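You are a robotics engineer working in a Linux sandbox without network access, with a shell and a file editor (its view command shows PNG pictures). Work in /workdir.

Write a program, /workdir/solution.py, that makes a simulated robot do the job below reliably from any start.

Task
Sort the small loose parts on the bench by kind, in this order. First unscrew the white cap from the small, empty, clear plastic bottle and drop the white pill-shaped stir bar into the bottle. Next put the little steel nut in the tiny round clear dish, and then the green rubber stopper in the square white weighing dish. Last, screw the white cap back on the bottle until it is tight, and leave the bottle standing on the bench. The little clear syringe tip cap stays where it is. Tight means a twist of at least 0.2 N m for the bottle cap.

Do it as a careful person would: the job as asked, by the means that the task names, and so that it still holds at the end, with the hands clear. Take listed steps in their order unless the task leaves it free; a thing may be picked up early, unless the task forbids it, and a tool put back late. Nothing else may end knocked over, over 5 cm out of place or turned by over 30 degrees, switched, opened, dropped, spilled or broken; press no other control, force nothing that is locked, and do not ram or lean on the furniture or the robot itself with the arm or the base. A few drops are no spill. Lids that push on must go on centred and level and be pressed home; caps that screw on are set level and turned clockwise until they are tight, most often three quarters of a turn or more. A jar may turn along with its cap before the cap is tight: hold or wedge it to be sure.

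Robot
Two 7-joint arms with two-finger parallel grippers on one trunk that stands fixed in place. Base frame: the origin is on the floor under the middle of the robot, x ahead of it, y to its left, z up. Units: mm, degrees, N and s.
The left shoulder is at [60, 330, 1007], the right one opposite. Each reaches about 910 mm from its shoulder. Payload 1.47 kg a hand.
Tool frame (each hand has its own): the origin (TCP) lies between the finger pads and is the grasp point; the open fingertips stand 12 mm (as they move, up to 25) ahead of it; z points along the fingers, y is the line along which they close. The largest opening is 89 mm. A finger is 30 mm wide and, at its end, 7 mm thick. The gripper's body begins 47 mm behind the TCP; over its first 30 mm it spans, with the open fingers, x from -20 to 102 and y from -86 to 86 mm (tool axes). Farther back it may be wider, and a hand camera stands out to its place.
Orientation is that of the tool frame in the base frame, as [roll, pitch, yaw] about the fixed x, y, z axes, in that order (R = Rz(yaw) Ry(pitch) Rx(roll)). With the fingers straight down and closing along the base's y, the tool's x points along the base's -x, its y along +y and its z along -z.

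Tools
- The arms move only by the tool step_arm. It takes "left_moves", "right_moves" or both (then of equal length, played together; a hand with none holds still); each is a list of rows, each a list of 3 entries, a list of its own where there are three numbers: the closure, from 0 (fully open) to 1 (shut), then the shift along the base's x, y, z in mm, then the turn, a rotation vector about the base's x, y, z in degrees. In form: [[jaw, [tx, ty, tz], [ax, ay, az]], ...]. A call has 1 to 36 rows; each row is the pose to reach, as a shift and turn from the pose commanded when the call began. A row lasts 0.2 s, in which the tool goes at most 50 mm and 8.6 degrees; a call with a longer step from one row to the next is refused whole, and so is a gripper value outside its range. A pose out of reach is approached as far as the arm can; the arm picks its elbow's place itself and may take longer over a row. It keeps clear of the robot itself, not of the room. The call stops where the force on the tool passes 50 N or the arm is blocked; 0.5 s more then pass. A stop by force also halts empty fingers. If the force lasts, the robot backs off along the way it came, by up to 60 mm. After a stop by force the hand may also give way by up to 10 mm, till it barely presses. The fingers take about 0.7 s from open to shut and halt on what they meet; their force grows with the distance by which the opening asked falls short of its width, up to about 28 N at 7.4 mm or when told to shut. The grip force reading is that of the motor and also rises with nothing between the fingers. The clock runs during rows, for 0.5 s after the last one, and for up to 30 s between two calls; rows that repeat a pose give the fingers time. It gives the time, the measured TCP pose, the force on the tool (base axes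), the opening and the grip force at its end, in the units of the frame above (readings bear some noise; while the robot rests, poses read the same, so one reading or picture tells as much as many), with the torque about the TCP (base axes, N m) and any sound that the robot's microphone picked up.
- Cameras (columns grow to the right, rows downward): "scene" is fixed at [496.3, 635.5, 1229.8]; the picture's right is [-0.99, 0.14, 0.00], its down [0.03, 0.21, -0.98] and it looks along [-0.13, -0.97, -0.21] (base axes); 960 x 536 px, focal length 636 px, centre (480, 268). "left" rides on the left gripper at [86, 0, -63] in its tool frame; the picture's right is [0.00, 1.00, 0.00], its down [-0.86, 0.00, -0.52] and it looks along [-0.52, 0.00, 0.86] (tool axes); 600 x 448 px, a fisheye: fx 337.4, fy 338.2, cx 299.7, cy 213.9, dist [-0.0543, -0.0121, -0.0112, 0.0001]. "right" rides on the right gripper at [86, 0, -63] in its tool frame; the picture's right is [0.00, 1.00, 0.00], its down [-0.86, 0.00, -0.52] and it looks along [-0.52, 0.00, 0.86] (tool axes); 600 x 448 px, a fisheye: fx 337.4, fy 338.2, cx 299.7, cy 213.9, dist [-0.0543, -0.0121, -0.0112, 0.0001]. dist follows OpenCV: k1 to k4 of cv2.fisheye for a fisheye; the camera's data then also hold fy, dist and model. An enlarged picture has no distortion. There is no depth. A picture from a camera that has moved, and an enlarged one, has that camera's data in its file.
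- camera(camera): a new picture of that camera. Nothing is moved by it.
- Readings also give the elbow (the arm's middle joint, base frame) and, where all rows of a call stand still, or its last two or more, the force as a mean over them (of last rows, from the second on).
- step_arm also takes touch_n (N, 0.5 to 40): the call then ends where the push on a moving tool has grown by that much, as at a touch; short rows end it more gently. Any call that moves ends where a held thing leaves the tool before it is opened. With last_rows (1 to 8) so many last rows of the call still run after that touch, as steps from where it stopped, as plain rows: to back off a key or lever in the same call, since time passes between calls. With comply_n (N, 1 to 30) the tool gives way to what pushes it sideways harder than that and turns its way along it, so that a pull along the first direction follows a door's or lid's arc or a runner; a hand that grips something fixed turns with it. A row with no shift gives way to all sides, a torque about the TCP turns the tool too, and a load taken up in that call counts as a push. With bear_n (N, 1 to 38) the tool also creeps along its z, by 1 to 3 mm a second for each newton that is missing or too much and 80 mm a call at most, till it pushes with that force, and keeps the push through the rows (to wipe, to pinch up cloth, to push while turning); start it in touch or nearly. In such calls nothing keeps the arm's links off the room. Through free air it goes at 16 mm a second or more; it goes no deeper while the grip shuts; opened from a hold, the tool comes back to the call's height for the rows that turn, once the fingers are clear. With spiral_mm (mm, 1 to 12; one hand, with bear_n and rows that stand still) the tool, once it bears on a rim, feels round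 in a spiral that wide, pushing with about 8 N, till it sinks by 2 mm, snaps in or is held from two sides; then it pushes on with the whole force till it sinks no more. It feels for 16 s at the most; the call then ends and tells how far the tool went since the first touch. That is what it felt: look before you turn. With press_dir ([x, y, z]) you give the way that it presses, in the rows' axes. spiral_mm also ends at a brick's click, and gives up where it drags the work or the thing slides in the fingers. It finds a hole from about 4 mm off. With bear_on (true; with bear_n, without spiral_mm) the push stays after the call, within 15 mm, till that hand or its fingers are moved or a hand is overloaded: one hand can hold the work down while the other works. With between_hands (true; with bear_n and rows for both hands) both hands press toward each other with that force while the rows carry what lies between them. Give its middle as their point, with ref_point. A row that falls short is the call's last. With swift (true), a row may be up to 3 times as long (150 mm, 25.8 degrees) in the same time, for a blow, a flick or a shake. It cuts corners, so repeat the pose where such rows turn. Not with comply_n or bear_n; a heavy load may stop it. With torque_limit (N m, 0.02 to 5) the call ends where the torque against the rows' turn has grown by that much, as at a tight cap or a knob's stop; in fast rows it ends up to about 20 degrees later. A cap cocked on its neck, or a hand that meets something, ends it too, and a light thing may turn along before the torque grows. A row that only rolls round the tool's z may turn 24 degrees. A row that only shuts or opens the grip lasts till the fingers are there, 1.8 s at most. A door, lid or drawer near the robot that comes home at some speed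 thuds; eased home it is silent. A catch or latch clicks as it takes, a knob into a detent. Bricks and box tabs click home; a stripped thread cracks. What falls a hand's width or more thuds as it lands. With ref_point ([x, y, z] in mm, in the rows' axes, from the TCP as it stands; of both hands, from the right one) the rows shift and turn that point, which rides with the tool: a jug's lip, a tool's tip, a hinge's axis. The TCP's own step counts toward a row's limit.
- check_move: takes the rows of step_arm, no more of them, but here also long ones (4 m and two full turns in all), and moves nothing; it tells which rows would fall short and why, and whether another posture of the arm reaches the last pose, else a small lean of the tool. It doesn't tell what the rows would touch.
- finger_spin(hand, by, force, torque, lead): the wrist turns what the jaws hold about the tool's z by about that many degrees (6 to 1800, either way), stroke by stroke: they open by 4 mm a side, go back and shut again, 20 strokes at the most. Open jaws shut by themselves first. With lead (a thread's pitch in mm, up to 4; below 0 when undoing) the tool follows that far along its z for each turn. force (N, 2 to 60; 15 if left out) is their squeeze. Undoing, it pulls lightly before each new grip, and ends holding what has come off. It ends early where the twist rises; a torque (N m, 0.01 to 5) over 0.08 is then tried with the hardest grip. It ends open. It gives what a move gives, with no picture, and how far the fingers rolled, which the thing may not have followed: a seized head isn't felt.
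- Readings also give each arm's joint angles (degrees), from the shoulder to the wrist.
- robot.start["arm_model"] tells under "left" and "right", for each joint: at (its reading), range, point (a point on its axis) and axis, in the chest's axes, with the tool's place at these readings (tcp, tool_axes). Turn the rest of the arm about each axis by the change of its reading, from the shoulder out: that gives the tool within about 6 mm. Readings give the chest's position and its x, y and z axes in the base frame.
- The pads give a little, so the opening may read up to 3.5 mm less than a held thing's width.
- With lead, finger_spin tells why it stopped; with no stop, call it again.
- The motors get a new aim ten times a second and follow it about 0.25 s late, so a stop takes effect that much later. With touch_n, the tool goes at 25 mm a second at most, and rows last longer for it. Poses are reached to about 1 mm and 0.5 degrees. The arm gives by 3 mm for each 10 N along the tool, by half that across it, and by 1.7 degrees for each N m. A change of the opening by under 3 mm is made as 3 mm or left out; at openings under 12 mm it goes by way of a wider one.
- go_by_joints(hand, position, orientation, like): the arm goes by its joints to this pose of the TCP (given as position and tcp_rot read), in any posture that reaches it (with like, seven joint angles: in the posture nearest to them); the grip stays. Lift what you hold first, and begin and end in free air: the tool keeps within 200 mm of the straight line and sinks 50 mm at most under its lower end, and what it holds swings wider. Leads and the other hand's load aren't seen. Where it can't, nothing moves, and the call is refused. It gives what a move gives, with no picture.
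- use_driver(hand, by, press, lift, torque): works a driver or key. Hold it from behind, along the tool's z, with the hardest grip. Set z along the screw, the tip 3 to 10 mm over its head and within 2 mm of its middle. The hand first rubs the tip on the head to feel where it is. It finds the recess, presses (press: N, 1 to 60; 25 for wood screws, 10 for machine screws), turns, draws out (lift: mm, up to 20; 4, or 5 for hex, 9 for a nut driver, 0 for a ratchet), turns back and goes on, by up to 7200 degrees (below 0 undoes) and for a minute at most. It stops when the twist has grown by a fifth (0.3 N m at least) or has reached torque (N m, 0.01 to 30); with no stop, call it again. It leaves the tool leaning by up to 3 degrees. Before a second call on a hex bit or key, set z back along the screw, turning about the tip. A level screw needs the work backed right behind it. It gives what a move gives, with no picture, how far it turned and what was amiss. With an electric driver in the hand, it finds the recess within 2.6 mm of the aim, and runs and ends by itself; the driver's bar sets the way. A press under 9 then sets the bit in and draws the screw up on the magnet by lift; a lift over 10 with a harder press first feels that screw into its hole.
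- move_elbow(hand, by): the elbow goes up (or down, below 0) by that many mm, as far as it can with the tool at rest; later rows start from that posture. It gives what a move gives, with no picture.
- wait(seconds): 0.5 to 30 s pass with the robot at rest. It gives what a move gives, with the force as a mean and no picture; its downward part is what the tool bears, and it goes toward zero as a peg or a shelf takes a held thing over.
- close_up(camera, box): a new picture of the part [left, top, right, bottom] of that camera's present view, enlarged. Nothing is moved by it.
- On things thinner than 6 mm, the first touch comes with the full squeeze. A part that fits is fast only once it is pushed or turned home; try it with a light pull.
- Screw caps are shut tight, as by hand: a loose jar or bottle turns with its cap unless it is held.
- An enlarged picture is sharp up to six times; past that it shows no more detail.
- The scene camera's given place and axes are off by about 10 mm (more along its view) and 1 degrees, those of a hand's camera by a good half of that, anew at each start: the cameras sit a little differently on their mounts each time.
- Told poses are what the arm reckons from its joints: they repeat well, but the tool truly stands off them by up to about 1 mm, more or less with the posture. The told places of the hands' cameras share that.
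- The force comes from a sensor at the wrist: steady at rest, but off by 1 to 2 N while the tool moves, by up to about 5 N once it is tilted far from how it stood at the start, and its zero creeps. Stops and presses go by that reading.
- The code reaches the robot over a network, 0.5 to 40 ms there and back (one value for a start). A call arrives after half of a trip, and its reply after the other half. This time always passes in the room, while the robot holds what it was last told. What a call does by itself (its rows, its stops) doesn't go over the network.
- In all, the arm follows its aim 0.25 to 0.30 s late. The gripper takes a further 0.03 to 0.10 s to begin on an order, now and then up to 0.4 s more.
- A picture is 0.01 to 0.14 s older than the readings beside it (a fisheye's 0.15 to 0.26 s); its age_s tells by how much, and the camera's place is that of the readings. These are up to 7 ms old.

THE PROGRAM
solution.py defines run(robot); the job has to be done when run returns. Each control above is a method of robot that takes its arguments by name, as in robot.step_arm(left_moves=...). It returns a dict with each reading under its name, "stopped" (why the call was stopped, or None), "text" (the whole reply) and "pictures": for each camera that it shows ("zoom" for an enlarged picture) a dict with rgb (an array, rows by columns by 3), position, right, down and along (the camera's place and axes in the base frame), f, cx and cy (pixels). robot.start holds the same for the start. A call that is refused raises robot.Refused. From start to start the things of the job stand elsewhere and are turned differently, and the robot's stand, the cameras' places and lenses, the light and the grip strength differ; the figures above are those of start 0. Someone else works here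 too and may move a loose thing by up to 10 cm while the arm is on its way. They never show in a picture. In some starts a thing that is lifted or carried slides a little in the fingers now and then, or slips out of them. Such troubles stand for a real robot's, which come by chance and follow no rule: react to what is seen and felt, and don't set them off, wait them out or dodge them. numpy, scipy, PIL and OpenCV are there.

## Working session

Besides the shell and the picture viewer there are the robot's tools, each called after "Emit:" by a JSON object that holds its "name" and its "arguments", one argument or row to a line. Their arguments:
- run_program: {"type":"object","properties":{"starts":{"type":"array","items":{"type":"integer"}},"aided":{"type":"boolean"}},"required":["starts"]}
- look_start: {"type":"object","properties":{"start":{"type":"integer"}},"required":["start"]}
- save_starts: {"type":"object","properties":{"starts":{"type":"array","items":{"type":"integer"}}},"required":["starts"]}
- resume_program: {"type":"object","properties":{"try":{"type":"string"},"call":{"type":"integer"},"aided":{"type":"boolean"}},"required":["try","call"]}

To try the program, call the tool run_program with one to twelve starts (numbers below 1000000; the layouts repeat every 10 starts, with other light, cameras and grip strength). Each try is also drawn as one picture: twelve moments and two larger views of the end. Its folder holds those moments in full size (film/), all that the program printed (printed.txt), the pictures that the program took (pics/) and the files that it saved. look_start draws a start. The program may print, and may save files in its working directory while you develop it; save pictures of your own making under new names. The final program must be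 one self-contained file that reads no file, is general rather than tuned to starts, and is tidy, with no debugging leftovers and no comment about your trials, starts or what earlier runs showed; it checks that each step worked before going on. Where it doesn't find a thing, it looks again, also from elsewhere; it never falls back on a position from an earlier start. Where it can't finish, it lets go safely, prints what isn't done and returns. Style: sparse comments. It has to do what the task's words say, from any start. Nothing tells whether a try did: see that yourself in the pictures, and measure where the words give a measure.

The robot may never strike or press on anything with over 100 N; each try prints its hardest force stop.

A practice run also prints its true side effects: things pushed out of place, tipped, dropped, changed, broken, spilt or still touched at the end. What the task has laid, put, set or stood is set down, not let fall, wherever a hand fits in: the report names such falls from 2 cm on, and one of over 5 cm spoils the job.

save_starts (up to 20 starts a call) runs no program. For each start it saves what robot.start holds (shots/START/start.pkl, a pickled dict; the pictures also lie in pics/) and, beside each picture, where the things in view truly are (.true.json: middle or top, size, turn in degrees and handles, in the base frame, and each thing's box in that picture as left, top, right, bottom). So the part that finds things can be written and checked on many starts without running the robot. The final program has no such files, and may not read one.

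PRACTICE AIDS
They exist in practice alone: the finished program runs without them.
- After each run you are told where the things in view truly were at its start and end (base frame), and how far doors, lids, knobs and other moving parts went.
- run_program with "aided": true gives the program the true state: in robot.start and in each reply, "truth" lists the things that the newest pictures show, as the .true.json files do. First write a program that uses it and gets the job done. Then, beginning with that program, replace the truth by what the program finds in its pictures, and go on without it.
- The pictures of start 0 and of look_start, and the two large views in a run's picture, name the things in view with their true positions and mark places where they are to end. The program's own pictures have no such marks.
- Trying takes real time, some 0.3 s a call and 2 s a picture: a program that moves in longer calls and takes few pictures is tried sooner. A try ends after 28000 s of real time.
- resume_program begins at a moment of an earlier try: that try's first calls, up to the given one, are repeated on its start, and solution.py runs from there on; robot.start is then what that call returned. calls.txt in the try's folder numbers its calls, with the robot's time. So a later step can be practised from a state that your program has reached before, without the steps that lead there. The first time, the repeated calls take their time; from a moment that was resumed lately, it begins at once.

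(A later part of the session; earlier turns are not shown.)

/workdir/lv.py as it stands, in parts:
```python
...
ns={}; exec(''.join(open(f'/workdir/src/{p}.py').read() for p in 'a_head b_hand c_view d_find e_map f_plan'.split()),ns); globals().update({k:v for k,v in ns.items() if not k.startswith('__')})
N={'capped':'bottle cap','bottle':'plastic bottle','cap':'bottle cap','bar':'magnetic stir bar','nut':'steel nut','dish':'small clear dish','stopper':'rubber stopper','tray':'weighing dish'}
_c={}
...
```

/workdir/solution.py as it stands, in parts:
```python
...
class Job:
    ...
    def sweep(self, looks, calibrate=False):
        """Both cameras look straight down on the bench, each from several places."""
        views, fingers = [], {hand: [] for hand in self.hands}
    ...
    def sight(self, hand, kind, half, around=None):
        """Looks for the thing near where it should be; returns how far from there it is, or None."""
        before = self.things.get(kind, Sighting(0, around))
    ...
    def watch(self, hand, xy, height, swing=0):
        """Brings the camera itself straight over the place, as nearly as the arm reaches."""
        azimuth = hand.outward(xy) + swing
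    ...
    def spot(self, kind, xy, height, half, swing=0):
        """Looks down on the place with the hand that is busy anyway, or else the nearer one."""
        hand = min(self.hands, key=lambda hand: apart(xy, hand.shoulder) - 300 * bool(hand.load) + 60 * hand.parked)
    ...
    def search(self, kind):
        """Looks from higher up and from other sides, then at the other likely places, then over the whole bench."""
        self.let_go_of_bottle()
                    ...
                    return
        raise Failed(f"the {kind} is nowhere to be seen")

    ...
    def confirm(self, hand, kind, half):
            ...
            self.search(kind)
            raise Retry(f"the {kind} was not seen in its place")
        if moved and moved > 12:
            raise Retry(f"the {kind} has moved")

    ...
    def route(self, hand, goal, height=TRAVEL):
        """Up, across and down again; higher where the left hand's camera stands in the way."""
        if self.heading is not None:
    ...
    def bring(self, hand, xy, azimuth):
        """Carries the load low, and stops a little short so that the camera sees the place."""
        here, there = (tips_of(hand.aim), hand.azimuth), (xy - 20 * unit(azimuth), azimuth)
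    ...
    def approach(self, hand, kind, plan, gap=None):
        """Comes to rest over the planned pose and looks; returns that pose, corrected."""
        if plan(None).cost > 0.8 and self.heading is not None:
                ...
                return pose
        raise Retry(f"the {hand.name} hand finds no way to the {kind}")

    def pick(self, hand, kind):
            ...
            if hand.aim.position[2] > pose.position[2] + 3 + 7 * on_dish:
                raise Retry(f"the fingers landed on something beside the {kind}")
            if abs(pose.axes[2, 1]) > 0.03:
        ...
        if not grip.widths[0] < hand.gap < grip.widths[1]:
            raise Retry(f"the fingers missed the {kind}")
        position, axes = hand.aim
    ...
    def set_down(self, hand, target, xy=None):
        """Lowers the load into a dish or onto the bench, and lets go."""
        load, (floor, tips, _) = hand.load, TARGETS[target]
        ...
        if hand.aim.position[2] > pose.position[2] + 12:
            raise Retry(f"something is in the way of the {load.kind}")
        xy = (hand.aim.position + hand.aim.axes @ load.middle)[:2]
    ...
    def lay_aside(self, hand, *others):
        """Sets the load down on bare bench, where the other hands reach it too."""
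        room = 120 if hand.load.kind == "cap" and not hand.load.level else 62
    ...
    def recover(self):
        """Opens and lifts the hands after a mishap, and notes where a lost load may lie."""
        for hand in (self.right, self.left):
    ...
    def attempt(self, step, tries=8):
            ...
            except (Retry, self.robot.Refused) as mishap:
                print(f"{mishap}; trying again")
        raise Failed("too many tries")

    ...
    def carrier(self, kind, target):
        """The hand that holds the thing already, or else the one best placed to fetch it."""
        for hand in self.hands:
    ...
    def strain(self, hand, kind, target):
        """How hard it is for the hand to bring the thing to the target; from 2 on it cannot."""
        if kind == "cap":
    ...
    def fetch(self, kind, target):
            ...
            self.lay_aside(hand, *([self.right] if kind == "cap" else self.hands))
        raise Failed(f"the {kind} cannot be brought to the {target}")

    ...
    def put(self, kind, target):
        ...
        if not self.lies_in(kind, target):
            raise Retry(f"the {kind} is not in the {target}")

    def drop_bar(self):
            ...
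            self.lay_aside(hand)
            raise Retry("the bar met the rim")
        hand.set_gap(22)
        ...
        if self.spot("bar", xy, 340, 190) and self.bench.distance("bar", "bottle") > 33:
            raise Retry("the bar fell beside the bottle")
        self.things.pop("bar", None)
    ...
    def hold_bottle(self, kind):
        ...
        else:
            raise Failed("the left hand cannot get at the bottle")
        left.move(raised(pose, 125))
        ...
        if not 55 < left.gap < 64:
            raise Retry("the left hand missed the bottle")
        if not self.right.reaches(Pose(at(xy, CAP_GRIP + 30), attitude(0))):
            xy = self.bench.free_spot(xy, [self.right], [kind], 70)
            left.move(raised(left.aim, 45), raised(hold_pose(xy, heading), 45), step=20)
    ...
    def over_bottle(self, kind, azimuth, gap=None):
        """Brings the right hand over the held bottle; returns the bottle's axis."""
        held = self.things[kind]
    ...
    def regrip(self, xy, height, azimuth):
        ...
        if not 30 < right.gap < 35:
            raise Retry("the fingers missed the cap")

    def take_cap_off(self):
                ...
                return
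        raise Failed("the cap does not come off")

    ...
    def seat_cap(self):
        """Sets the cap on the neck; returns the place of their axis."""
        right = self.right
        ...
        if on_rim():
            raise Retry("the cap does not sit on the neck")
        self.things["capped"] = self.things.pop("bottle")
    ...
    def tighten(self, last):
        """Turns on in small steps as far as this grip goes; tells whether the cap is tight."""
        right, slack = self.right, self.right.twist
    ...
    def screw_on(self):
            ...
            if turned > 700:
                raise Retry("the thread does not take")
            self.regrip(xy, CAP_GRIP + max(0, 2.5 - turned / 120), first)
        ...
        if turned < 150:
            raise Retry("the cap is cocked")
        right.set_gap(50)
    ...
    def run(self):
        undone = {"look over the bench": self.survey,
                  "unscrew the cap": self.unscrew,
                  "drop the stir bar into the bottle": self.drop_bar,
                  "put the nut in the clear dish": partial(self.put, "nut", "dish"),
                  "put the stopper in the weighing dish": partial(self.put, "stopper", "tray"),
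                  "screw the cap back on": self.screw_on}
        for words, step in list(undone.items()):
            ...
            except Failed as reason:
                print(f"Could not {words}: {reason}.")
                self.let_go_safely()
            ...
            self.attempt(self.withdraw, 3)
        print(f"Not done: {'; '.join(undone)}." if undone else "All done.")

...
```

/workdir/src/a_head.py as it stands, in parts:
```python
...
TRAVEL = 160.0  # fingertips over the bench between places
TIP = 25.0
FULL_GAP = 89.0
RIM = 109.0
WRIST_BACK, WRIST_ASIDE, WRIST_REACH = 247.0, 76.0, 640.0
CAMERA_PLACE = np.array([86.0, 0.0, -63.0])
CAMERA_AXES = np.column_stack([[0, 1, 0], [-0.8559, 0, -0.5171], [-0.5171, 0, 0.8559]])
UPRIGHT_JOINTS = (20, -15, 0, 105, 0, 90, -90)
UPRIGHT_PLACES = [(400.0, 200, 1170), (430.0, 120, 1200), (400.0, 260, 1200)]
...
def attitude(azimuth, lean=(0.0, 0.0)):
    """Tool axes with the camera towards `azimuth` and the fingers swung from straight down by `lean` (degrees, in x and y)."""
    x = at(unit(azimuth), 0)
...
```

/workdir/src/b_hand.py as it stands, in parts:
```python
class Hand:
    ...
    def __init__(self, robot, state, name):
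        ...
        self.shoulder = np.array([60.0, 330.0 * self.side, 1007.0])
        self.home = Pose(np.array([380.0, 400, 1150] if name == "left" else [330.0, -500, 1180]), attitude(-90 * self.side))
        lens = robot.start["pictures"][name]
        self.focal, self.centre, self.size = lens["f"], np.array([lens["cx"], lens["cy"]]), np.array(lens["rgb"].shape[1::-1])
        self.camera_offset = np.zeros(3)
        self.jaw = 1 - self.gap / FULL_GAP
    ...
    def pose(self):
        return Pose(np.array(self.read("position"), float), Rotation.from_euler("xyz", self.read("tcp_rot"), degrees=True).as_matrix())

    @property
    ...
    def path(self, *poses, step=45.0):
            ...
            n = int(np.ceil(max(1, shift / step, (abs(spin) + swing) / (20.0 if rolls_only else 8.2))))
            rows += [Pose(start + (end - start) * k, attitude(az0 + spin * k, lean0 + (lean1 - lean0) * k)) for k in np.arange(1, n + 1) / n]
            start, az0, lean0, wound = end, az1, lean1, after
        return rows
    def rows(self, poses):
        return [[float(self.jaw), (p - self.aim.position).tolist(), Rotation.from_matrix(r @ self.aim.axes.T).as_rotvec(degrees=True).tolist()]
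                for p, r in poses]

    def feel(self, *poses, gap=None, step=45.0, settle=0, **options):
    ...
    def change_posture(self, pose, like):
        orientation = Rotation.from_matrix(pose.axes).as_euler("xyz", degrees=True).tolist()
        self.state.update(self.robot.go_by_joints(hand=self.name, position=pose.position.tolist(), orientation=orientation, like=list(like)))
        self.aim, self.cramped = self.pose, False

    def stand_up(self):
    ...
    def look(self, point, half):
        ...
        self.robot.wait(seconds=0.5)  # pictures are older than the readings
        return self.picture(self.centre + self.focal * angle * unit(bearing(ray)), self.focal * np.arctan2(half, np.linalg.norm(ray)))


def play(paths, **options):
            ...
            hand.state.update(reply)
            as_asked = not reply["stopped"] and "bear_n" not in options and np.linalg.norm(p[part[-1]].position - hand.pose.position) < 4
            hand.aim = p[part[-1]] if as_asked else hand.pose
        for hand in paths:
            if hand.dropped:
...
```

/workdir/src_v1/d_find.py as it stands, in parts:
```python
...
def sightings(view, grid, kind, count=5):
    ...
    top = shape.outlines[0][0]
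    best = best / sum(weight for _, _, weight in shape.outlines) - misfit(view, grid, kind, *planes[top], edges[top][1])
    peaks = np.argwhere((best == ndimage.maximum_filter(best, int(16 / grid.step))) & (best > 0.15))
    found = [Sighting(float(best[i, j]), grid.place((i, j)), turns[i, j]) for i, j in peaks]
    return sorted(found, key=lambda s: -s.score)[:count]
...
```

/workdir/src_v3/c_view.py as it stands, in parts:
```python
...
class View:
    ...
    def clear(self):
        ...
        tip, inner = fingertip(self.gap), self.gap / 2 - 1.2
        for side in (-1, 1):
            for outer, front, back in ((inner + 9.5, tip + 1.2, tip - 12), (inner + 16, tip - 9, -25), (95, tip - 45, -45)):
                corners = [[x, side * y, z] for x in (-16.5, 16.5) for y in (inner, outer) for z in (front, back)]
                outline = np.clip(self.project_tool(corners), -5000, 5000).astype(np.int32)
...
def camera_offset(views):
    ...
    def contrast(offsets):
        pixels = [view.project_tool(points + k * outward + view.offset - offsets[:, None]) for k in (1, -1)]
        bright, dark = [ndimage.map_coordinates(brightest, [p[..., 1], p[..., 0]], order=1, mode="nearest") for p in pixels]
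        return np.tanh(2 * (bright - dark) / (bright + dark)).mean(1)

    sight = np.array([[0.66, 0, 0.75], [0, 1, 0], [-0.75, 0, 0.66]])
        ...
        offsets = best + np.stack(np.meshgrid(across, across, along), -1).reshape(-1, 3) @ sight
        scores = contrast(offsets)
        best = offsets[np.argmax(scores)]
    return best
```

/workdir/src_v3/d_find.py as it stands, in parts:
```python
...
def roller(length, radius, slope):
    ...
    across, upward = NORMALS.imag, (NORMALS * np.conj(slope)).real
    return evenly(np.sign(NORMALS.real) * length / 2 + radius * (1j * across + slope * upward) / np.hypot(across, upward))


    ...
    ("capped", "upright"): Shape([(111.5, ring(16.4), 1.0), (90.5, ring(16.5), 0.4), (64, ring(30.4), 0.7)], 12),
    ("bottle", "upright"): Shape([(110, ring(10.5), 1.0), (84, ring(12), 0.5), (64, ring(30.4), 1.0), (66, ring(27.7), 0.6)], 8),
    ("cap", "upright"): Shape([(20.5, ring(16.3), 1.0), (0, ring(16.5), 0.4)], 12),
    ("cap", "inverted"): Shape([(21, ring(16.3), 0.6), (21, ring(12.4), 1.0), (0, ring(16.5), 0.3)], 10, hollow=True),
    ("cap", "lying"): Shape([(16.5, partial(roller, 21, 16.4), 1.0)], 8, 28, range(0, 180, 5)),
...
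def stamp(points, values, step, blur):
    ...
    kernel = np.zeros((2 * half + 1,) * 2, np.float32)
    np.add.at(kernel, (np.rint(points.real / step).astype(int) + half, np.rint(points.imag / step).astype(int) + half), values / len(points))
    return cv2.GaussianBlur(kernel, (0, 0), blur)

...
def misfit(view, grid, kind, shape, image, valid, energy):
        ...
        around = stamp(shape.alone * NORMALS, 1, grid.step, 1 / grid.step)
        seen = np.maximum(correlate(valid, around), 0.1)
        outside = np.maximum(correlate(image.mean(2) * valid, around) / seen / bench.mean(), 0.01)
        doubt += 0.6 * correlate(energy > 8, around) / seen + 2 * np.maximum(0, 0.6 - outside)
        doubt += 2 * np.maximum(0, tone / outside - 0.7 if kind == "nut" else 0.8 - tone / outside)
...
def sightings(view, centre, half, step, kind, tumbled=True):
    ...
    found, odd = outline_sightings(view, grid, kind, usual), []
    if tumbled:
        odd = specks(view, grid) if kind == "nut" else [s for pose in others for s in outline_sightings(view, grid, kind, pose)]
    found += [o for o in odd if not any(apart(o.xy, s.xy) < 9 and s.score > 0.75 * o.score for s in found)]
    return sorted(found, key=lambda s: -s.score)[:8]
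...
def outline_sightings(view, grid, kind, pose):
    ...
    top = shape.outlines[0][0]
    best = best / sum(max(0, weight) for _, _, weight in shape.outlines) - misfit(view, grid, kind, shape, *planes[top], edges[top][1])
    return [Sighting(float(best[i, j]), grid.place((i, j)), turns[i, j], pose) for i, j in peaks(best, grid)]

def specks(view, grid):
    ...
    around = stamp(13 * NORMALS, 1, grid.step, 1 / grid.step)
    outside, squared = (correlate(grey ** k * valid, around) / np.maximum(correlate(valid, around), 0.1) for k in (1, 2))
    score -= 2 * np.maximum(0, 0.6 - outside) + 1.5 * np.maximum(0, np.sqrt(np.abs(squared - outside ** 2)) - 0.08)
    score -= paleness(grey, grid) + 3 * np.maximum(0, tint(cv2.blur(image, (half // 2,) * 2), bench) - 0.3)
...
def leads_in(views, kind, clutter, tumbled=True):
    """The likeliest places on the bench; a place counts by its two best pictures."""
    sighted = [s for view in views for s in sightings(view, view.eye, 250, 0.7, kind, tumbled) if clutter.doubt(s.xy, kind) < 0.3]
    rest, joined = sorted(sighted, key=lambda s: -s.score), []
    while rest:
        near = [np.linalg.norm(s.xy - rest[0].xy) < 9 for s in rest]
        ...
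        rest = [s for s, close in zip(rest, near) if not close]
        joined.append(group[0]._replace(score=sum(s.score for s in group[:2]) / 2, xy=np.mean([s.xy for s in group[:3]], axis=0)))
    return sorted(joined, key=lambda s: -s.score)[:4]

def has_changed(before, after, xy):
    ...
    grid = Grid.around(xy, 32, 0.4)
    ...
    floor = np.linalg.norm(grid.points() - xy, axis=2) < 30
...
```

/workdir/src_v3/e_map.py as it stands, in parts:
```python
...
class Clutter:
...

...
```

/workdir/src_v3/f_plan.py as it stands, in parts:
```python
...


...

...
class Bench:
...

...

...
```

```bash
cd /workdir && cat > src/g_job.py <<'EOF'


# The least score at which a sighting counts, and the height to look at.
SURE = {"capped bottle": (0.36, 100), "bottle": (0.34, 95), "cap": (0.36, 15), "bar": (0.44, 4), "nut": (0.38, 4),
        "dish": (0.38, 5), "tray": (0.54, 26), "stopper": (0.5, 20)}
# Heights of the floor and of the fingertips when letting go.
FLOORS = {"dish": (1, 8.5), "tray": (4, 8), None: (0, 1)}
INSIDE = {"bottle": 30, "dish": 15.5, "tray": 30}
FAR_LOOKS = [(520, 350, 300), (555, 210, 300), (520, 70, 300)]
NEAR_LOOKS = [(480, y, 210) for y in (440, 300, 160, 20)] + [(620, y, 210) for y in (20, 160, 300, 440)]
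HOLD_JOINTS = {True: (50, 30, 12, 105, -125, 55, 140), False: (30, 36, -12, 104, 140, 61, -150)}
# Upright cylinders (distance behind the bottle, radius, height) that the holding arm fills.
HOLDING_ARM = [(40, 80, 75), (70, 30, 185), (110, 60, 120), (190, 55, 140), (270, 55, 160), (350, 60, 220)]
RIM = BENCH + 109
CAP_GRIP = BENCH + 122
STROKE = 60
TIGHT = 0.33  # N m, with a margin over what is asked


class Job:
    def __init__(self, robot):
        self.robot, state = robot, dict(robot.start)
        self.hands = self.left, self.right = [Hand(robot, state, name) for name in ("left", "right")]
        self.bench, self.leads = Bench(), {}
        self.things = self.bench.things
        self.bottle = "capped bottle"
        self.heading = None  # of the left hand while it lies sideways for the bottle
        self.view, self.just_found, self.retrying = None, None, False

    # Looking

    def sweep(self, looks, calibrate=False):
        """Both cameras look straight down on the bench, each from several places."""
        views, fingers = [], {hand: [] for hand in self.hands}
        for x, y, height in looks:
            goals = [Pose(at([x, y - aside], BENCH + height), attitude(0, (25, 0))) for aside in (0, 420)]
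            play({hand: hand.path(goal) + [goal] * 4 for hand, goal in zip(self.hands, goals)})
            for hand in self.hands:
                views.append(hand.picture(hand.centre - [0, 0.055 * hand.focal], 0.47 * hand.focal))
                if calibrate:
                    fingers[hand].append(hand.picture(hand.centre + [0, 0.1 * hand.focal], 0.6 * hand.focal))
        if calibrate:
            for hand in self.hands:
                hand.camera_offset += camera_offset(fingers[hand])
        return views

    def survey(self):
        play({hand: hand.path(Pose(at([380, 380 * hand.side], 1220), hand.aim.axes), hand.home) for hand in self.hands})
        views = self.sweep(FAR_LOOKS, calibrate=True)
        clutter = Clutter(views)
        for kind in (self.bottle, "bar", "nut", "dish", "stopper", "tray"):
            self.leads[kind] = leads_in(views, kind, clutter, tumbled=False)
            if self.leads[kind] and self.leads[kind][0].score > SURE[kind][0] / 2:
                self.things[kind] = self.leads[kind].pop(0)
                clutter.forget(self.things[kind].xy, BULK[kind][0][0] * 1.3 + 10)
        self.bench.clutter = clutter

    def sight(self, hand, kind, half, around=None):
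        """Looks for the thing near where it should be; returns how far from there it is, or None."""
        before = self.things.get(kind, Sighting(0, around))
        expected = before.xy if around is None else around
        least, height = SURE[kind]
        half += BULK[kind][0][0]
        self.view = hand.look(at(expected, BENCH + height), half)

        def merit(seen):
            likely = apart(seen.xy, expected) < 8 and kind in self.things
            hidden = self.bench.hides(at(seen.xy, BENCH + height), self.view.eye, kind)
            return seen.score + 0.12 * likely - 0.1 * hidden - self.bench.clutter.doubt(seen.xy, kind)

        found = sightings(self.view, expected, half + 20, np.clip(half / 220, 0.4, 0.6), kind)
        best = max(found, key=merit, default=None)
        if best is None or merit(best) < least:
            return None
        self.things[kind] = best._replace(turn=before.turn + wrap(best.turn - before.turn, 180))
        return apart(best.xy, expected)

    def watch(self, hand, xy, height, swing=0):
        """Brings the camera itself straight over the place, as nearly as the arm reaches."""
        azimuth = hand.outward(xy) + swing
        axes = attitude(azimuth, 25 * unit(azimuth))
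        pose = Pose(at(xy, BENCH + height) - axes @ CAMERA_PLACE, axes)
        while not hand.reaches(pose):
            pose = Pose(pose.position - at(10 * unit(hand.outward(xy)), 0), axes)
        self.travel(hand, pose)

    def spot(self, kind, xy, height, half, swing=0):
        """Looks down on the place with the hand that is busy anyway, or else the nearer one."""
        hand = min(self.hands, key=lambda hand: apart(xy, hand.shoulder) - 300 * bool(hand.load) + 60 * hand.parked)
        self.watch(hand, xy, height, swing)
        return self.sight(hand, kind, half, xy) is not None

    def search(self, kind):
        """Looks from higher up and from other sides, then at the other likely places, then over the whole bench."""
        self.let_go_of_bottle()
        last, self.just_found = self.things.pop(kind, None), kind
        looks = [(280, 60), (340, 190), (280, 150, 100), (280, 150, -100)]
        if last and any(self.spot(kind, last.xy, *look) for look in looks):
            return
        for looks in (None, FAR_LOOKS, NEAR_LOOKS):
            if looks:
                self.withdraw()
                self.leads[kind] = leads_in(self.sweep(looks), kind, self.bench.clutter)
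            while self.leads.get(kind):
                if self.spot(kind, self.leads[kind].pop(0).xy, 280, 60):
                    return
        raise Failed(f"the {kind} is nowhere to be seen")

    def known(self, kind):
        return kind in self.things and self.things[kind].score > 0

    def locate(self, kind):
        if not self.known(kind):
            self.search(kind)

    def inspect(self, kind):
        if not (self.known(kind) and self.spot(kind, self.things[kind].xy, 280, 45)):
            self.search(kind)

    def confirm(self, hand, kind, half):
        """Checks that the thing is still in its place, unless it was only just seen from elsewhere."""
        moved, excused, self.just_found = self.sight(hand, kind, half), self.just_found == kind, None
        if moved is None and not excused:
            self.search(kind)
            raise Retry(f"the {kind} was not seen in its place")
        if moved and moved > 12:
            raise Retry(f"the {kind} has moved")

    # Moving

    def route(self, hand, goal, height=TRAVEL):
        """Up, across and down again; higher where the left hand's camera stands in the way."""
        if self.heading is not None:
            height = TRAVEL + 45
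        ends = [end for end in (hand.aim, goal) if tips_of(end)[2] < BENCH + height - 5]
        return [hand.hover(tips_of(end), height, azimuth_and_lean(end.axes)[0]) for end in ends] + [goal]

    def park(self, hand):
        if not hand.parked:
            hand.move(*self.route(hand, hand.home))

    def withdraw(self):
        self.let_go_of_bottle()
        for hand in self.hands:
            self.park(hand)

    def travel(self, hand, pose, height=TRAVEL, gap=None):
        if hand is self.left:
            self.let_go_of_bottle()
            self.park(self.right)
        elif self.heading is None:
            self.park(self.left)
        hand.move(*self.route(hand, pose, height), pose, gap=gap)

    def bring(self, hand, xy, azimuth):
        """Carries the load low, and stops a little short so that the camera sees the place."""
        here, there = (tips_of(hand.aim), hand.azimuth), (xy - 20 * unit(azimuth), azimuth)
        height = self.bench.carry_height(hand, there)
        goal = hand.hover(there[0] if height < TRAVEL else xy, height, azimuth)
        self.travel(hand, goal, self.bench.carry_height(hand, here, there))

    def approach(self, hand, kind, plan, gap=None):
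        """Comes to rest over the planned pose and looks; returns that pose, corrected."""
        if self.heading is not None and plan(None).cost > 0.8:
            self.let_go_of_bottle()
        for _ in range(3):
            pose, before = plan(None).pose, self.things[kind]
            if pose is None:
                break
            azimuth = azimuth_and_lean(pose.axes)[0]
            if hand.load:
                self.bring(hand, before.xy, azimuth)
            else:
                self.travel(hand, hand.hover(before.xy, TRAVEL, azimuth), gap=gap)
            self.confirm(hand, kind, 110)
            now = self.things[kind]
            turned = now.pose != before.pose or (now.pose == "lying" and abs(now.turn - before.turn) > 40)
            if not turned and (pose := plan(azimuth).pose):
                return pose
        raise Retry(f"the {hand.name} hand finds no way to the {kind}")

    def touch_down(self, hand, kind, pose, grip):
        """Feels for the bench on either side of a flat thing."""
        hand.feel(raised(pose, -4), touch_n=2)
        on_dish = self.bench.distance(kind, "dish") < 24 or self.bench.distance(kind, "tray") < 35
        if hand.aim.position[2] > pose.position[2] + 3 + 7 * on_dish:
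            raise Retry(f"the fingers landed on something beside the {kind}")
        if abs(pose.axes[2, 1]) > 0.03:
            hand.feel(raised(hand.aim, 1), gap=grip.widths[1] + 3, settle=2)
            hand.feel(raised(hand.aim, -6), touch_n=2)
        hand.move(raised(hand.aim, 0.4))

    def pick(self, hand, kind):
        plan = partial(self.bench.grasp, hand, kind)
        pose = self.approach(hand, kind, plan, GRIPS[kind, self.things[kind].pose].opening)
        seen = self.things[kind]
        grip = GRIPS[kind, seen.pose]
        if kind != "cap" or seen.pose == "upright":
            hand.move(raised(pose, 50), touch_n=8)
            moved = self.sight(hand, kind, 30)
            if moved is None or self.things[kind].pose != seen.pose:
                self.things[kind] = seen
            elif moved > 12 or not (pose := plan(hand.azimuth).pose):
                raise Retry(f"the {kind} has moved")
        seen = self.things[kind]
        hand.move(raised(pose, 35), gap=grip.opening, touch_n=8)
        self.bench.misses.append(hand.azimuth)
        if grip.tips:
            hand.move(pose, touch_n=3)
        else:
            self.touch_down(hand, kind, pose, grip)
        hand.set_gap(0)
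        if not grip.widths[0] < hand.gap < grip.widths[1]:
            raise Retry(f"the fingers missed the {kind}")
        position, axes = hand.aim
        middle = axes.T @ (at(seen.xy, BENCH + grip.middle) - position) * [1, 0, 1]
        up, under = UP, grip.middle
        if flips(axes):
            up, under = at(unit(hand.azimuth), 0), 16.5 if seen.pose == "inverted" else 10.5
        level = seen.pose == "upright" and axes[2, 2] < -0.999
        hand.load = Load(kind, hand.gap, middle, axes.T @ up, axes.T @ at(unit(seen.turn), 0), under, level)
        self.bench.misses = []
        del self.things[kind]

    def set_down(self, hand, target, xy=None):
        """Lowers the load into a dish or onto the bench, and lets go."""
        load, (floor, tips) = hand.load, FLOORS[target]

        def plan(near):
            return self.bench.release(hand, self.things[target].xy if target else xy, floor, tips, [target], near)

        if target:
            pose = self.approach(hand, target, plan)
        elif pose := plan(None).pose:
            self.travel(hand, raised(pose, 70))
        else:
            raise Retry(f"there is no room for the {load.kind}")
        height = pose.position[2]
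        hand.move(raised(pose, min(60, hand.aim.position[2] - height)), raised(pose, 18), step=35)
        hand.feel(raised(pose, max(-4, least_height(pose.axes, load.width + 9, tips) - height)), touch_n=2)
        if hand.aim.position[2] > height + 12:
            raise Retry(f"something is in the way of the {load.kind}")
        xy = (hand.aim.position + hand.aim.axes @ load.middle)[:2]
        self.things[load.kind] = Sighting(1, xy, hand.azimuth, "lying" if load.kind == "bar" else "upright")
        hand.set_gap(max(load.width + 9, 20))
        hand.move(raised(hand.aim, 12), raised(hand.aim, 65), step=12)

    def lay_aside(self, hand, *others):
        """Sets the load down on bare bench, where the other hands reach it too."""
        room = 120 if hand.load.kind == "cap" and not hand.load.level else 62
        self.set_down(hand, None, self.bench.free_spot(tips_of(hand.aim)[:2], [hand, *others], room=room))

    # The parts

    def carrier(self, kind, target):
        """The hand that holds the thing already, or else the one best placed to fetch it."""
        for hand in self.hands:
            if hand.load and hand.load.kind == kind:
                return hand
        self.locate(kind)
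        hand = min(self.hands, key=lambda hand: self.bench.grasp(hand, kind).cost + self.strain(hand, kind, target))
        self.pick(hand, kind)
        return hand

    def strain(self, hand, kind, target):
        """How hard it is for the hand to bring the thing to the target; from 2 on it cannot."""
        if kind == "cap":
            return 3.0 * (hand is self.left)
        distance = apart(self.things[target].xy, hand.shoulder)
        return 2.0 if distance > (830 if target == "bottle" else 775) else max(0, distance - 620) / 400

    def fetch(self, kind, target):
        """Returns a hand that holds the thing; it goes by way of the bench to change hands or be righted."""
        self.locate(target)
        for _ in range(6):
            hand = self.carrier(kind, target)
            if self.strain(hand, kind, target) < 2 and (kind != "cap" or hand.load.level):
                return hand
            self.let_go_of_bottle()
            self.lay_aside(hand, *([self.right] if kind == "cap" else self.hands))
        raise Failed(f"the {kind} cannot be brought to the {target}")

    def lies_in(self, kind, target):
        self.inspect(kind)
        self.inspect(target)
        return self.bench.distance(kind, target) < INSIDE[target]

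    def already_in(self, kind, target):
        return self.retrying and not any(hand.load for hand in self.hands) and self.lies_in(kind, target)

    def put(self, kind, target):
        if self.already_in(kind, target):
            return
        self.set_down(self.fetch(kind, target), target)
        if not self.lies_in(kind, target):
            raise Retry(f"the {kind} is not in the {target}")

    def drop_bar(self):
        """Tips the bar's end into the neck and lets go; the bottle's floor must look different afterwards."""
        if self.already_in("bar", "bottle"):
            return
        hand = self.fetch("bar", "bottle")
        self.watch(hand, self.things["bottle"].xy, 280)
        self.confirm(hand, "bottle", 50)
        xy, watching, empty = self.things["bottle"].xy, hand.aim, self.view
        along = hand.load.along * -np.sign(hand.load.along[0])
        heading = hand.outward(xy)
        axes = attitude(heading, np.clip(65 - np.degrees(np.arcsin(along[2])), 45, 80) * unit(heading))
        in_neck = Pose(at(xy, RIM + 0.5) - axes @ (hand.load.middle + 8 * along), axes)
        hand.move(raised(in_neck, 45), raised(in_neck, 16))
        hand.feel(in_neck, touch_n=2)
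        if hand.aim.position[2] > in_neck.position[2] + 4:
            hand.move(raised(hand.aim, 60))
            self.lay_aside(hand)
            raise Retry("the bar met the rim")
        self.things["bar"] = Sighting(0, xy)
        hand.set_gap(22)
        hand.move(raised(hand.aim, 50), watching)
        moved = self.sight(hand, "bottle", 50)
        arrived = moved is not None and moved < 5 and has_changed(empty, self.view, xy)
        if not (arrived or self.lies_in("bar", "bottle")):
            raise Retry("the bar fell beside the bottle")

    # The bottle and its cap

    @property
    def capped(self):
        return self.bottle == "capped bottle"

    def note_cap(self, on):
        seen = self.things.pop(self.bottle)
        self.bottle = "capped bottle" if on else "bottle"
        self.things[self.bottle] = seen

    def lie_sideways(self):
        """Turns the left hand nearly flat, high over the place from which it will hold the bottle."""
        left = self.left
        self.travel(left, left.hover((tips_of(left.aim)[:2] + [400, 150]) / 2, 230, -60), gap=FULL_GAP)
        for pose in self.bench.hold_poses(left, self.right, self.bottle):
            heading = azimuth_and_lean(pose.axes)[0]
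            with suppress(self.robot.Refused):
                left.change_posture(raised(pose, 190), HOLD_JOINTS[wrap(heading - left.outward(pose.position)) > 0])
                self.heading = heading
                return pose
        raise Failed("the left hand cannot get at the bottle")

    def hold_bottle(self):
        """The left hand comes down beside the bottle, grips its body and brings it into the right hand's reach."""
        left, kind = self.left, self.bottle
        if self.bench.holding_arm:
            return
        self.let_go_of_bottle()
        self.locate(kind)
        left.move(raised(self.lie_sideways(), 125))
        self.confirm(left, kind, 40)
        xy, heading = self.things[kind].xy, self.heading
        left.move(raised(hold_pose(xy, heading), 100))
        left.move(hold_pose(xy, heading), touch_n=5)
        left.set_gap(0)
        if not 55 < left.gap < 64:
            raise Retry("the left hand missed the bottle")
        if not self.right.reaches(Pose(at(xy, CAP_GRIP + 30), attitude(0))):
            xy = self.bench.free_spot(xy, [self.right], [kind, "bar"] if not self.capped else [kind], 70)
            left.move(raised(left.aim, 45), raised(hold_pose(xy, heading), 45), step=20)
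            left.feel(raised(hold_pose(xy, heading), -3), touch_n=2)
            self.things[kind] = Sighting(1, xy)
        self.bench.holding_arm = [(Sighting(1, xy - back * unit(heading)), *size, 0) for back, *size in HOLDING_ARM]

    def let_go_of_bottle(self):
        if self.heading is not None:
            self.park(self.right)
            self.bench.holding_arm = []
            self.left.set_gap(FULL_GAP)
            self.left.feel(Pose(at(self.left.aim.position, BENCH + 244), self.left.aim.axes), step=30)
            self.left.stand_up()
            self.heading = None

    def over_bottle(self, azimuth, gap=None):
        """Brings the right hand over the held bottle; returns the bottle's axis."""
        held = self.things[self.bottle]
        self.travel(self.right, self.right.hover(held.xy, TRAVEL + 15 * (not self.capped), azimuth), gap=gap)
        moved = self.sight(self.right, self.bottle, 12)
        if moved is None or moved > 7:
            self.things[self.bottle] = held
        return self.things[self.bottle].xy

    def regrip(self, xy, height, azimuth):
        right = self.right
        right.set_gap(44)
        right.move(Pose(at(xy, height), right.aim.axes), Pose(at(xy, height), attitude(azimuth)))
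        right.set_gap(0)
        if 17 < right.gap < 28:
            self.note_cap(on=False)
            self.things["cap"] = Sighting(0, xy)
            raise Retry("the neck is bare")
        if not 30 < right.gap < 35:
            raise Retry("the fingers missed the cap")

    def take_cap_off(self):
        right = self.right
        self.hold_bottle()
        first, last = self.heading - STROKE / 2, self.heading + STROKE / 2
        xy = self.over_bottle(first, 48)
        right.move(Pose(at(xy, CAP_GRIP), attitude(first)), touch_n=4)
        for stroke in range(14):
            height = CAP_GRIP + 0.5 * min(stroke, 6)
            self.regrip(xy, height, first)
            right.move(Pose(at(xy, height + 0.5), attitude(last)))
            if stroke >= 5 and stroke % 2 and not right.feel(raised(right.aim, 24), touch_n=4) and right.gap > 30:
                self.note_cap(on=False)
                right.load = Load("cap", right.gap, np.array([0, 0, 17.0]), -UP, np.array([1.0, 0, 0]), 14, True)
                return
        raise Failed("the cap does not come off")

    def unscrew(self):
        if self.capped:
            self.take_cap_off()
        if self.right.load:
            self.lay_aside(self.right)
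        self.let_go_of_bottle()
        self.locate("cap")

    def seat_cap(self):
        """Sets the cap on the neck; returns the place of their axis."""
        right = self.right
        self.hold_bottle()
        self.fetch("cap", "bottle")
        self.hold_bottle()
        azimuth, load = self.heading + STROKE / 2, right.load
        axes = attitude(azimuth)
        xy = self.over_bottle(azimuth) - (axes @ load.middle)[:2]
        seated = Pose(at(xy, RIM - 14.5 + load.under + load.middle[2]), axes)

        def on_rim():
            return right.aim.position[2] > seated.position[2] + 9

        right.move(raised(seated, 28), step=20)
        right.feel(raised(seated, -3), touch_n=3)
        if on_rim():
            right.feel(right.aim, settle=9, bear_n=8)
        if on_rim() and not right.feel(right.aim, settle=2, bear_n=6, spiral_mm=5):
            right.move(Pose(at(xy, right.aim.position[2]), axes))
        if on_rim():
            raise Retry("the cap does not sit on the neck")
        self.note_cap(on=True)
        return (right.aim.position + axes @ load.middle)[:2]

    def tighten(self, last):
        """Turns on in small steps as far as this grip goes; tells whether the cap is tight."""
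        right, slack = self.right, self.right.twist
        while wrap(right.azimuth - last) > 1:
            right.move(Pose(right.aim.position, attitude(right.azimuth - 2)), settle=1)
            if right.twist - slack > TIGHT:
                return True
        return False

    def screw_on(self):
        right = self.right
        if self.capped:
            self.take_cap_off()
        xy = self.seat_cap()
        first, last = self.heading + STROKE / 2, self.heading - STROKE / 2
        turned, snug, tight = 0, False, False
        while not tight:
            if turned > 700:
                raise Retry("the thread does not take")
            self.regrip(xy, CAP_GRIP + max(0, 2.5 - turned / 120), first)
            if snug:
                tight = self.tighten(last)
            else:
                snug = bool(right.feel(Pose(right.aim.position, attitude(last)), bear_n=4, torque_limit=0.15))
            turned += wrap(first - right.azimuth)
        if turned < 150:
            raise Retry("the cap is cocked")
        right.set_gap(50)
        right.move(raised(right.aim, 30))

    def leave_bottle(self):
        self.let_go_of_bottle()
        self.inspect(self.bottle)

    # The whole job

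    def recover(self):
        """Opens and lifts the hands after a mishap, and notes where a lost load may lie."""
        for hand in (self.right, self.left):
            if hand.dropped:
                self.things[hand.load.kind] = Sighting(0, tips_of(hand.aim)[:2])
                if hand.load.kind == "cap" and self.bench.holding_arm:
                    self.note_cap(on=True)  # it may have fallen onto the neck, so feel there first
                hand.load = None
            if hand is self.left and self.heading is not None:
                continue
            if not hand.load and hand.jaw == 1:
                hand.set_gap(max(hand.gap + 9, 24))
            if tips_of(hand.aim)[2] < BENCH + TRAVEL - 5:
                hand.feel(raised(hand.aim, 30), hand.hover(tips_of(hand.aim), TRAVEL, hand.azimuth), step=25)
            if hand.cramped:
                hand.stand_up()

    def attempt(self, step, tries=8):
        for number in range(tries):
            try:
                self.retrying = number > 0
                if self.retrying:
                    self.recover()
                return step()
            except (Retry, self.robot.Refused) as mishap:
                print(f"{mishap}; trying again")
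        raise Failed("too many tries")

    def let_go_safely(self):
        with suppress(Retry, self.robot.Refused):
            self.recover()
        for hand in self.hands:
            with suppress(Failed):
                self.attempt(lambda hand=hand: hand.load and self.lay_aside(hand), 3)
        with suppress(Failed):
            self.attempt(self.withdraw, 3)

    def run(self):
        undone = {"look over the bench": self.survey,
                  "unscrew the cap": self.unscrew,
                  "drop the stir bar into the bottle": self.drop_bar,
                  "put the nut in the clear dish": partial(self.put, "nut", "dish"),
                  "put the stopper in the weighing dish": partial(self.put, "stopper", "tray"),
                  "screw the cap back on": self.screw_on,
                  "leave the bottle standing": self.leave_bottle,
                  "move the hands clear": self.withdraw}
        for words, step in list(undone.items()):
            try:
                self.attempt(step)
                del undone[words]
            except Failed as reason:
                print(f"Could not {words}: {reason}.")
                self.let_go_safely()
                if step == self.survey or (step == self.unscrew and self.capped):
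                    break
        print(f"Not done: {'; '.join(undone)}." if undone else "All done.")


def run(robot):
    Job(robot).run()
EOF
python3 - <<'EOF'
from sub import sub
import re
for f in ('d_find','f_plan','z_debug'):
    p=f'src/{f}.py'; s=open(p).read(); s=s.replace('"capped"','"capped bottle"').replace("'capped'","'capped bottle'"); open(p,'w').write(s)
for f in ('lv.py',):
    s=open(f).read(); s=s.replace("'capped':","'capped bottle':'bottle cap','capped':"); open(f,'w').write(s)
sub('a_head','RIM = 109.0\n','')
s=open('src/f_plan.py').read(); s=s.replace('self.lane','self.holding_arm'); open('src/f_plan.py','w').write(s)
sub('z_debug',"q = a[-1] if name == 'hold_bottle'","q = self.bottle if name == 'hold_bottle'")
sub('g_job','[kind, "bar"] if not self.capped else [kind], 70)','[kind], 70)')
EOF
./build.sh; awk 'length($0)>120 {print FILENAME": "FNR": "length($0)}' src/[a-g]*.py
```

```text
1310 solution.py
src/a_head.py: 59: 127
src/b_hand.py: 10: 124
src/b_hand.py: 12: 126
src/b_hand.py: 22: 135
src/b_hand.py: 80: 141
src/b_hand.py: 85: 143
src/b_hand.py: 109: 141
src/b_hand.py: 130: 134
src/b_hand.py: 142: 137
src/c_view.py: 57: 124
src/c_view.py: 96: 124
src/d_find.py: 25: 122
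src/d_find.py: 33: 129
src/d_find.py: 60: 141
src/d_find.py: 107: 128
src/d_find.py: 132: 135
src/d_find.py: 145: 121
src/d_find.py: 173: 121
src/d_find.py: 185: 130
src/d_find.py: 191: 130
src/d_find.py: 198: 135
src/e_map.py: 44: 129
src/e_map.py: 60: 131
src/f_plan.py: 11: 144
src/f_plan.py: 14: 139
src/f_plan.py: 19: 134
src/f_plan.py: 62: 131
src/f_plan.py: 77: 129
src/f_plan.py: 94: 124
src/f_plan.py: 100: 122
src/f_plan.py: 108: 130
src/f_plan.py: 145: 123
src/f_plan.py: 159: 128
src/f_plan.py: 169: 129
```

```bash
cd /workdir && python3 - <<'EOF'
from sub import sub
sub('g_job','''        self.inspect(self.bottle)

    # The whole''','''        self.inspect(self.bottle)
        self.withdraw()

    # The whole''')
sub('g_job','''self.leave_bottle,
                  "move the hands clear": self.withdraw}''','''self.leave_bottle}''')
sub('g_job','"unscrew the cap": self','"unscrew the cap and lay it aside": self')

sub('a_head','"""Tool axes with the camera towards `azimuth` and the fingers swung from straight down by `lean` (degrees, in x and y)."""','"""Tool axes with the camera towards `azimuth` and the fingers swung from straight down by `lean` in x and y."""')
sub('a_head','TIP = 25.0\n','TIP = 25.0  # fingertips ahead of the TCP\n')
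sub('b_hand','''        self.home = Pose(np.array([380.0, 400, 1150] if name == "left" else [330.0, -500, 1180]), attitude(-90 * self.side))
''','''        self.home = Pose(np.array(HOMES[name]), attitude(-90 * self.side))
''')
sub('a_head','UPRIGHT_JOINTS =','HOMES = {"left": (380.0, 400, 1150), "right": (330.0, -500, 1180)}\nUPRIGHT_JOINTS =')
sub('b_hand','''        self.focal, self.centre, self.size = lens["f"], np.array([lens["cx"], lens["cy"]]), np.array(lens["rgb"].shape[1::-1])
''','''        self.focal, self.centre = lens["f"], np.array([lens["cx"], lens["cy"]])
        self.size = np.array(lens["rgb"].shape[1::-1])
''')
sub('b_hand','''        return Pose(np.array(self.read("position"), float), Rotation.from_euler("xyz", self.read("tcp_rot"), degrees=True).as_matrix())
''','''        axes = Rotation.from_euler("xyz", self.read("tcp_rot"), degrees=True).as_matrix()
        return Pose(np.array(self.read("position"), float), axes)
''')
sub('b_hand','''            rows += [Pose(start + (end - start) * k, attitude(az0 + spin * k, lean0 + (lean1 - lean0) * k)) for k in np.arange(1, n + 1) / n]
''','''            for k in np.arange(1, n + 1) / n:
                rows.append(Pose(start + (end - start) * k, attitude(az0 + spin * k, lean0 + (lean1 - lean0) * k)))
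''')
sub('b_hand','''        return [[float(self.jaw), (p - self.aim.position).tolist(), Rotation.from_matrix(r @ self.aim.axes.T).as_rotvec(degrees=True).tolist()]
                for p, r in poses]
''','''        return [[float(self.jaw), (position - self.aim.position).tolist(),
                 Rotation.from_matrix(axes @ self.aim.axes.T).as_rotvec(degrees=True).tolist()]
                for position, axes in poses]
''')
sub('b_hand','''        self.state.update(self.robot.go_by_joints(hand=self.name, position=pose.position.tolist(), orientation=orientation, like=list(like)))
''','''        self.state.update(self.robot.go_by_joints(hand=self.name, position=pose.position.tolist(),
                                                  orientation=orientation, like=list(like)))
''')
sub('b_hand','''        return self.picture(self.centre + self.focal * angle * unit(bearing(ray)), self.focal * np.arctan2(half, np.linalg.norm(ray)))
''','''        centre = self.centre + self.focal * angle * unit(bearing(ray))
        return self.picture(centre, self.focal * np.arctan2(half, np.linalg.norm(ray)))
''')
sub('b_hand','''            as_asked = not reply["stopped"] and "bear_n" not in options and np.linalg.norm(p[part[-1]].position - hand.pose.position) < 4
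            hand.aim = p[part[-1]] if as_asked else hand.pose
''','''            goal = p[part[-1]]
            there = np.linalg.norm(goal.position - hand.pose.position) < 4
            hand.aim = goal if there and not reply["stopped"] and "bear_n" not in options else hand.pose
''')
sub('c_view','''((inner + 9.5, tip + 1.2, tip - 12), (inner + 16, tip - 9, -25), (95, tip - 45, -45)):
''','''parts:
''')
sub('c_view','''        for side in (-1, 1):
            for outer''','''        parts = (inner + 9.5, tip + 1.2, tip - 12), (inner + 16, tip - 9, -25), (95, tip - 45, -45)
        for side in (-1, 1):
            for outer''')
sub('c_view','''        bright, dark = [ndimage.map_coordinates(brightest, [p[..., 1], p[..., 0]], order=1, mode="nearest") for p in pixels]
''','''        bright, dark = [ndimage.map_coordinates(brightest, [p[..., 1], p[..., 0]], order=1, mode="nearest")
                        for p in pixels]
''')
sub('c_view','''        scores = contrast(offsets)
        best = offsets[np.argmax(scores)]
''','''        best = offsets[np.argmax(contrast(offsets))]
''')
sub('d_find','''    return evenly(np.sign(NORMALS.real) * length / 2 + radius * (1j * across + slope * upward) / np.hypot(across, upward))
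''','''    rounding = (1j * across + slope * upward) / np.hypot(across, upward)
    return evenly(np.sign(NORMALS.real) * length / 2 + radius * rounding)
''')
sub('d_find','''    ("bottle", "upright"): Shape([(110, ring(10.5), 1.0), (84, ring(12), 0.5), (64, ring(30.4), 1.0), (66, ring(27.7), 0.6)], 8),
''','''    ("bottle", "upright"): Shape([(110, ring(10.5), 1.0), (84, ring(12), 0.5),
                                  (64, ring(30.4), 1.0), (66, ring(27.7), 0.6)], 8),
''')
sub('d_find','''    np.add.at(kernel, (np.rint(points.real / step).astype(int) + half, np.rint(points.imag / step).astype(int) + half), values / len(points))
''','''    cells = tuple(np.rint(part / step).astype(int) + half for part in (points.real, points.imag))
    np.add.at(kernel, cells, values / len(points))
''')
sub('d_find','''    if tumbled:
        odd = specks(view, grid) if kind == "nut" else [s for pose in others for s in outline_sightings(view, grid, kind, pose)]
''','''    if tumbled and kind == "nut":
        odd = specks(view, grid)
    elif tumbled:
        odd = [s for pose in others for s in outline_sightings(view, grid, kind, pose)]
''')
sub('d_find','''    best = best / sum(max(0, weight) for _, _, weight in shape.outlines) - misfit(view, grid, kind, shape, *planes[top], edges[top][1])
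''','''    best = best / sum(weight for _, _, weight in shape.outlines)
    best -= misfit(view, grid, kind, shape, *planes[top], edges[top][1])
''')
sub('d_find','''    outside, squared = (correlate(grey ** k * valid, around) / np.maximum(correlate(valid, around), 0.1) for k in (1, 2))
''','''    seen = np.maximum(correlate(valid, around), 0.1)
    outside, squared = (correlate(grey ** k * valid, around) / seen for k in (1, 2))
''')
sub('d_find','''    sighted = [s for view in views for s in sightings(view, view.eye, 250, 0.7, kind, tumbled) if clutter.doubt(s.xy, kind) < 0.3]
''','''    sighted = [s for view in views for s in sightings(view, view.eye, 250, 0.7, kind, tumbled)
               if clutter.doubt(s.xy, kind) < 0.3]
''')
sub('d_find','''        joined.append(group[0]._replace(score=sum(s.score for s in group[:2]) / 2, xy=np.mean([s.xy for s in group[:3]], axis=0)))
''','''        score, xy = sum(s.score for s in group[:2]) / 2, np.mean([s.xy for s in group[:3]], axis=0)
        joined.append(group[0]._replace(score=score, xy=xy))
''')
sub('d_find','''    old, new = (cv2.GaussianBlur(view.flatten(grid, 8)[0].mean(2) / view.bench_colour().mean(), (0, 0), 1) for view in (before, after))
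''','''    old, new = (cv2.GaussianBlur(view.flatten(grid, 8)[0].mean(2) / view.bench_colour().mean(), (0, 0), 1)
                for view in (before, after))
''')
sub('e_map','''        self.height = ndimage.grey_closing(np.where(seams, 0, self.height), 5)
        self.height = np.minimum(self.height, np.maximum(ndimage.grey_opening(self.height, 4), 28))  # what is narrow is not tall
''','''        filled = ndimage.grey_closing(np.where(seams, 0, self.height), 5)
        self.height = np.minimum(filled, np.maximum(ndimage.grey_opening(filled, 4), 28))  # what is narrow is not tall
''')
sub('e_map','''            self.distance = ndimage.distance_transform_edt(self.height[..., None] <= self.STEP * np.arange(self.LEVELS), self.STEP)
''','''            free = self.height[..., None] <= self.STEP * np.arange(self.LEVELS)
            self.distance = ndimage.distance_transform_edt(free, self.STEP)
''')
sub('f_plan','''    finger = np.concatenate([block((-15, 15), (inner, inner + 7), (tip - 11, tip)), block((-15, 15), (inner, inner + 13), (tip - 40, tip - 11)),
                             block((-15, 15), (inner + 13, knuckle), (-50, -36))])
    wrist = [at(42 * unit(a), z) for a in range(0, 360, 40) for z in range(-280, -140, 25)]
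    return np.concatenate([finger, finger * [1, -1, 1], block((-26, 36), (-51, 51), (-60, -47)), block((-26, 36), (-51, 51), (-140, -100)),
                           block((40, 114), (-13, 13), (-75, -62)), block((-59, -33), (-18, 18), (-117, -77)), wrist])
''','''    finger = np.concatenate([block((-15, 15), (inner, inner + 7), (tip - 11, tip)),
                             block((-15, 15), (inner, inner + 13), (tip - 40, tip - 11)),
                             block((-15, 15), (inner + 13, knuckle), (-50, -36))])
    body = np.concatenate([block((-26, 36), (-51, 51), (-60, -47)), block((-26, 36), (-51, 51), (-140, -100)),
                           block((40, 114), (-13, 13), (-75, -62)), block((-59, -33), (-18, 18), (-117, -77))])
    wrist = [at(42 * unit(a), z) for a in range(0, 360, 40) for z in range(-280, -140, 25)]
    return np.concatenate([finger, finger * [1, -1, 1], body, wrist])
''')
sub('f_plan','''"cap": [(17, 21)], "bar": [(10, 8)], "nut": [(6, 5)],
        "dish"''','''"cap": [(17, 21)],
        "bar": [(10, 8)], "nut": [(6, 5)], "dish"''')
sub('f_plan','''        bulks = [(seen, *b, 26 * (kind == "tray")) for kind, seen in self.things.items() if kind not in ignore for b in BULK[kind]]
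''','''        bulks = [(seen, *size, 26 * (kind == "tray"))
                 for kind, seen in self.things.items() if kind not in ignore for size in BULK[kind]]
''')
sub('f_plan','"""0 for a pose with room to spare, over 1 for one that may touch; heights are upper bounds, so low points weigh more."""','"""0 for a pose with room to spare, over 1 for one that may touch; low points weigh more."""')
sub('f_plan','"""The easiest and roomiest plan in reach; `attitudes` holds (azimuth, pitch, roll), `plans_for` takes tool axes."""','"""The easiest and roomiest plan in reach, among these (azimuth, pitch, roll); `plans_for` takes tool axes."""')
sub('f_plan','''                effort += 0.0004 * abs(wrap(azimuth - hand.azimuth)) + 0.0006 * max(0, inward - 90) + 0.3 * (inward > 145)
''','''                effort += 0.0004 * abs(wrap(azimuth - hand.azimuth))
                effort += 0.0006 * max(0, inward - 90) + 0.3 * (inward > 145)
''')
sub('f_plan','''                    best = min(best, Plan(effort + price + self.crowding(pose, points, ignore), pose), key=lambda plan: plan.cost)
''','''                    cost = effort + price + self.crowding(pose, points, ignore)
                    best = Plan(cost, pose) if cost < best.cost else best
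''')
sub('f_plan','''            yield Plan((0.1 if load.kind in ("cap", "stopper") else 0.003) * tilt, Pose(at(xy - middle[:2], height), axes))
''','''            price = (0.1 if load.kind in ("cap", "stopper") else 0.003) * tilt
            yield Plan(price, Pose(at(xy - middle[:2], height), axes))
''')
sub('f_plan','''        cost = 4 * np.maximum(0, room - low) + 3 * np.maximum(0, room + 23 - high) + 0.5 * np.linalg.norm(places - near, axis=1)
        return places[np.argmin(cost + 0.25 * reach + 1000 * (reach > 635))]
''','''        cost = 4 * np.maximum(0, room - low) + 3 * np.maximum(0, room + 23 - high)
        cost += 0.5 * np.linalg.norm(places - near, axis=1) + 0.25 * reach + 1000 * (reach > 635)
        return places[np.argmin(cost)]
''')
sub('f_plan','''                plans.append(Plan(self.crowding(pose, points, [kind]) + 0.003 * abs(abs(swing) - 32) + 0.15 * (swing < 0), pose))
''','''                effort = 0.003 * abs(abs(swing) - 32) + 0.15 * (swing < 0)
                plans.append(Plan(effort + self.crowding(pose, points, [kind]), pose))
''')
sub('f_plan','''        self.things, self.clutter, self.holding_arm, self.misses = {}, None, [], []
''','''        self.things, self.clutter = {}, None
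        self.holding_arm = []  # the bulk of the left arm while it holds the bottle
        self.misses = []  # azimuths from which a grasp has just failed
''')
EOF
./build.sh; awk 'length($0)>120 {print FILENAME": "FNR": "length($0)}' src/[a-g]*.py; sed -i "s/m=re.search(r',(\\\\w+)\\\\) half/m=re.search(r',([\\\\w ]+)\\\\) half/" dg.py t14.py; grep -n "half" dg.py t14.py | cut -c1-200; ./build.sh dev
```

```text
1340 solution.py
src/d_find.py: 180: 121
dg.py:17:            if ('NONE' in l and 'bar) half 130' not in l) or e>4.5: out.append(l[:110])
dg.py:18:            m=re.search(r',([\w ]+)\) half (\d+).*score (\S+)',l)
t14.py:9:            T[d['name'],c[-2],d['half']].append((d['seen'][0] if ok else 0,np.linalg.norm(d['seen'][1]-t['centre'][:2]) if ok and t else 0,f'{r[5:8]}_{r[14:]}:{i}'))
1441 solution.py
```

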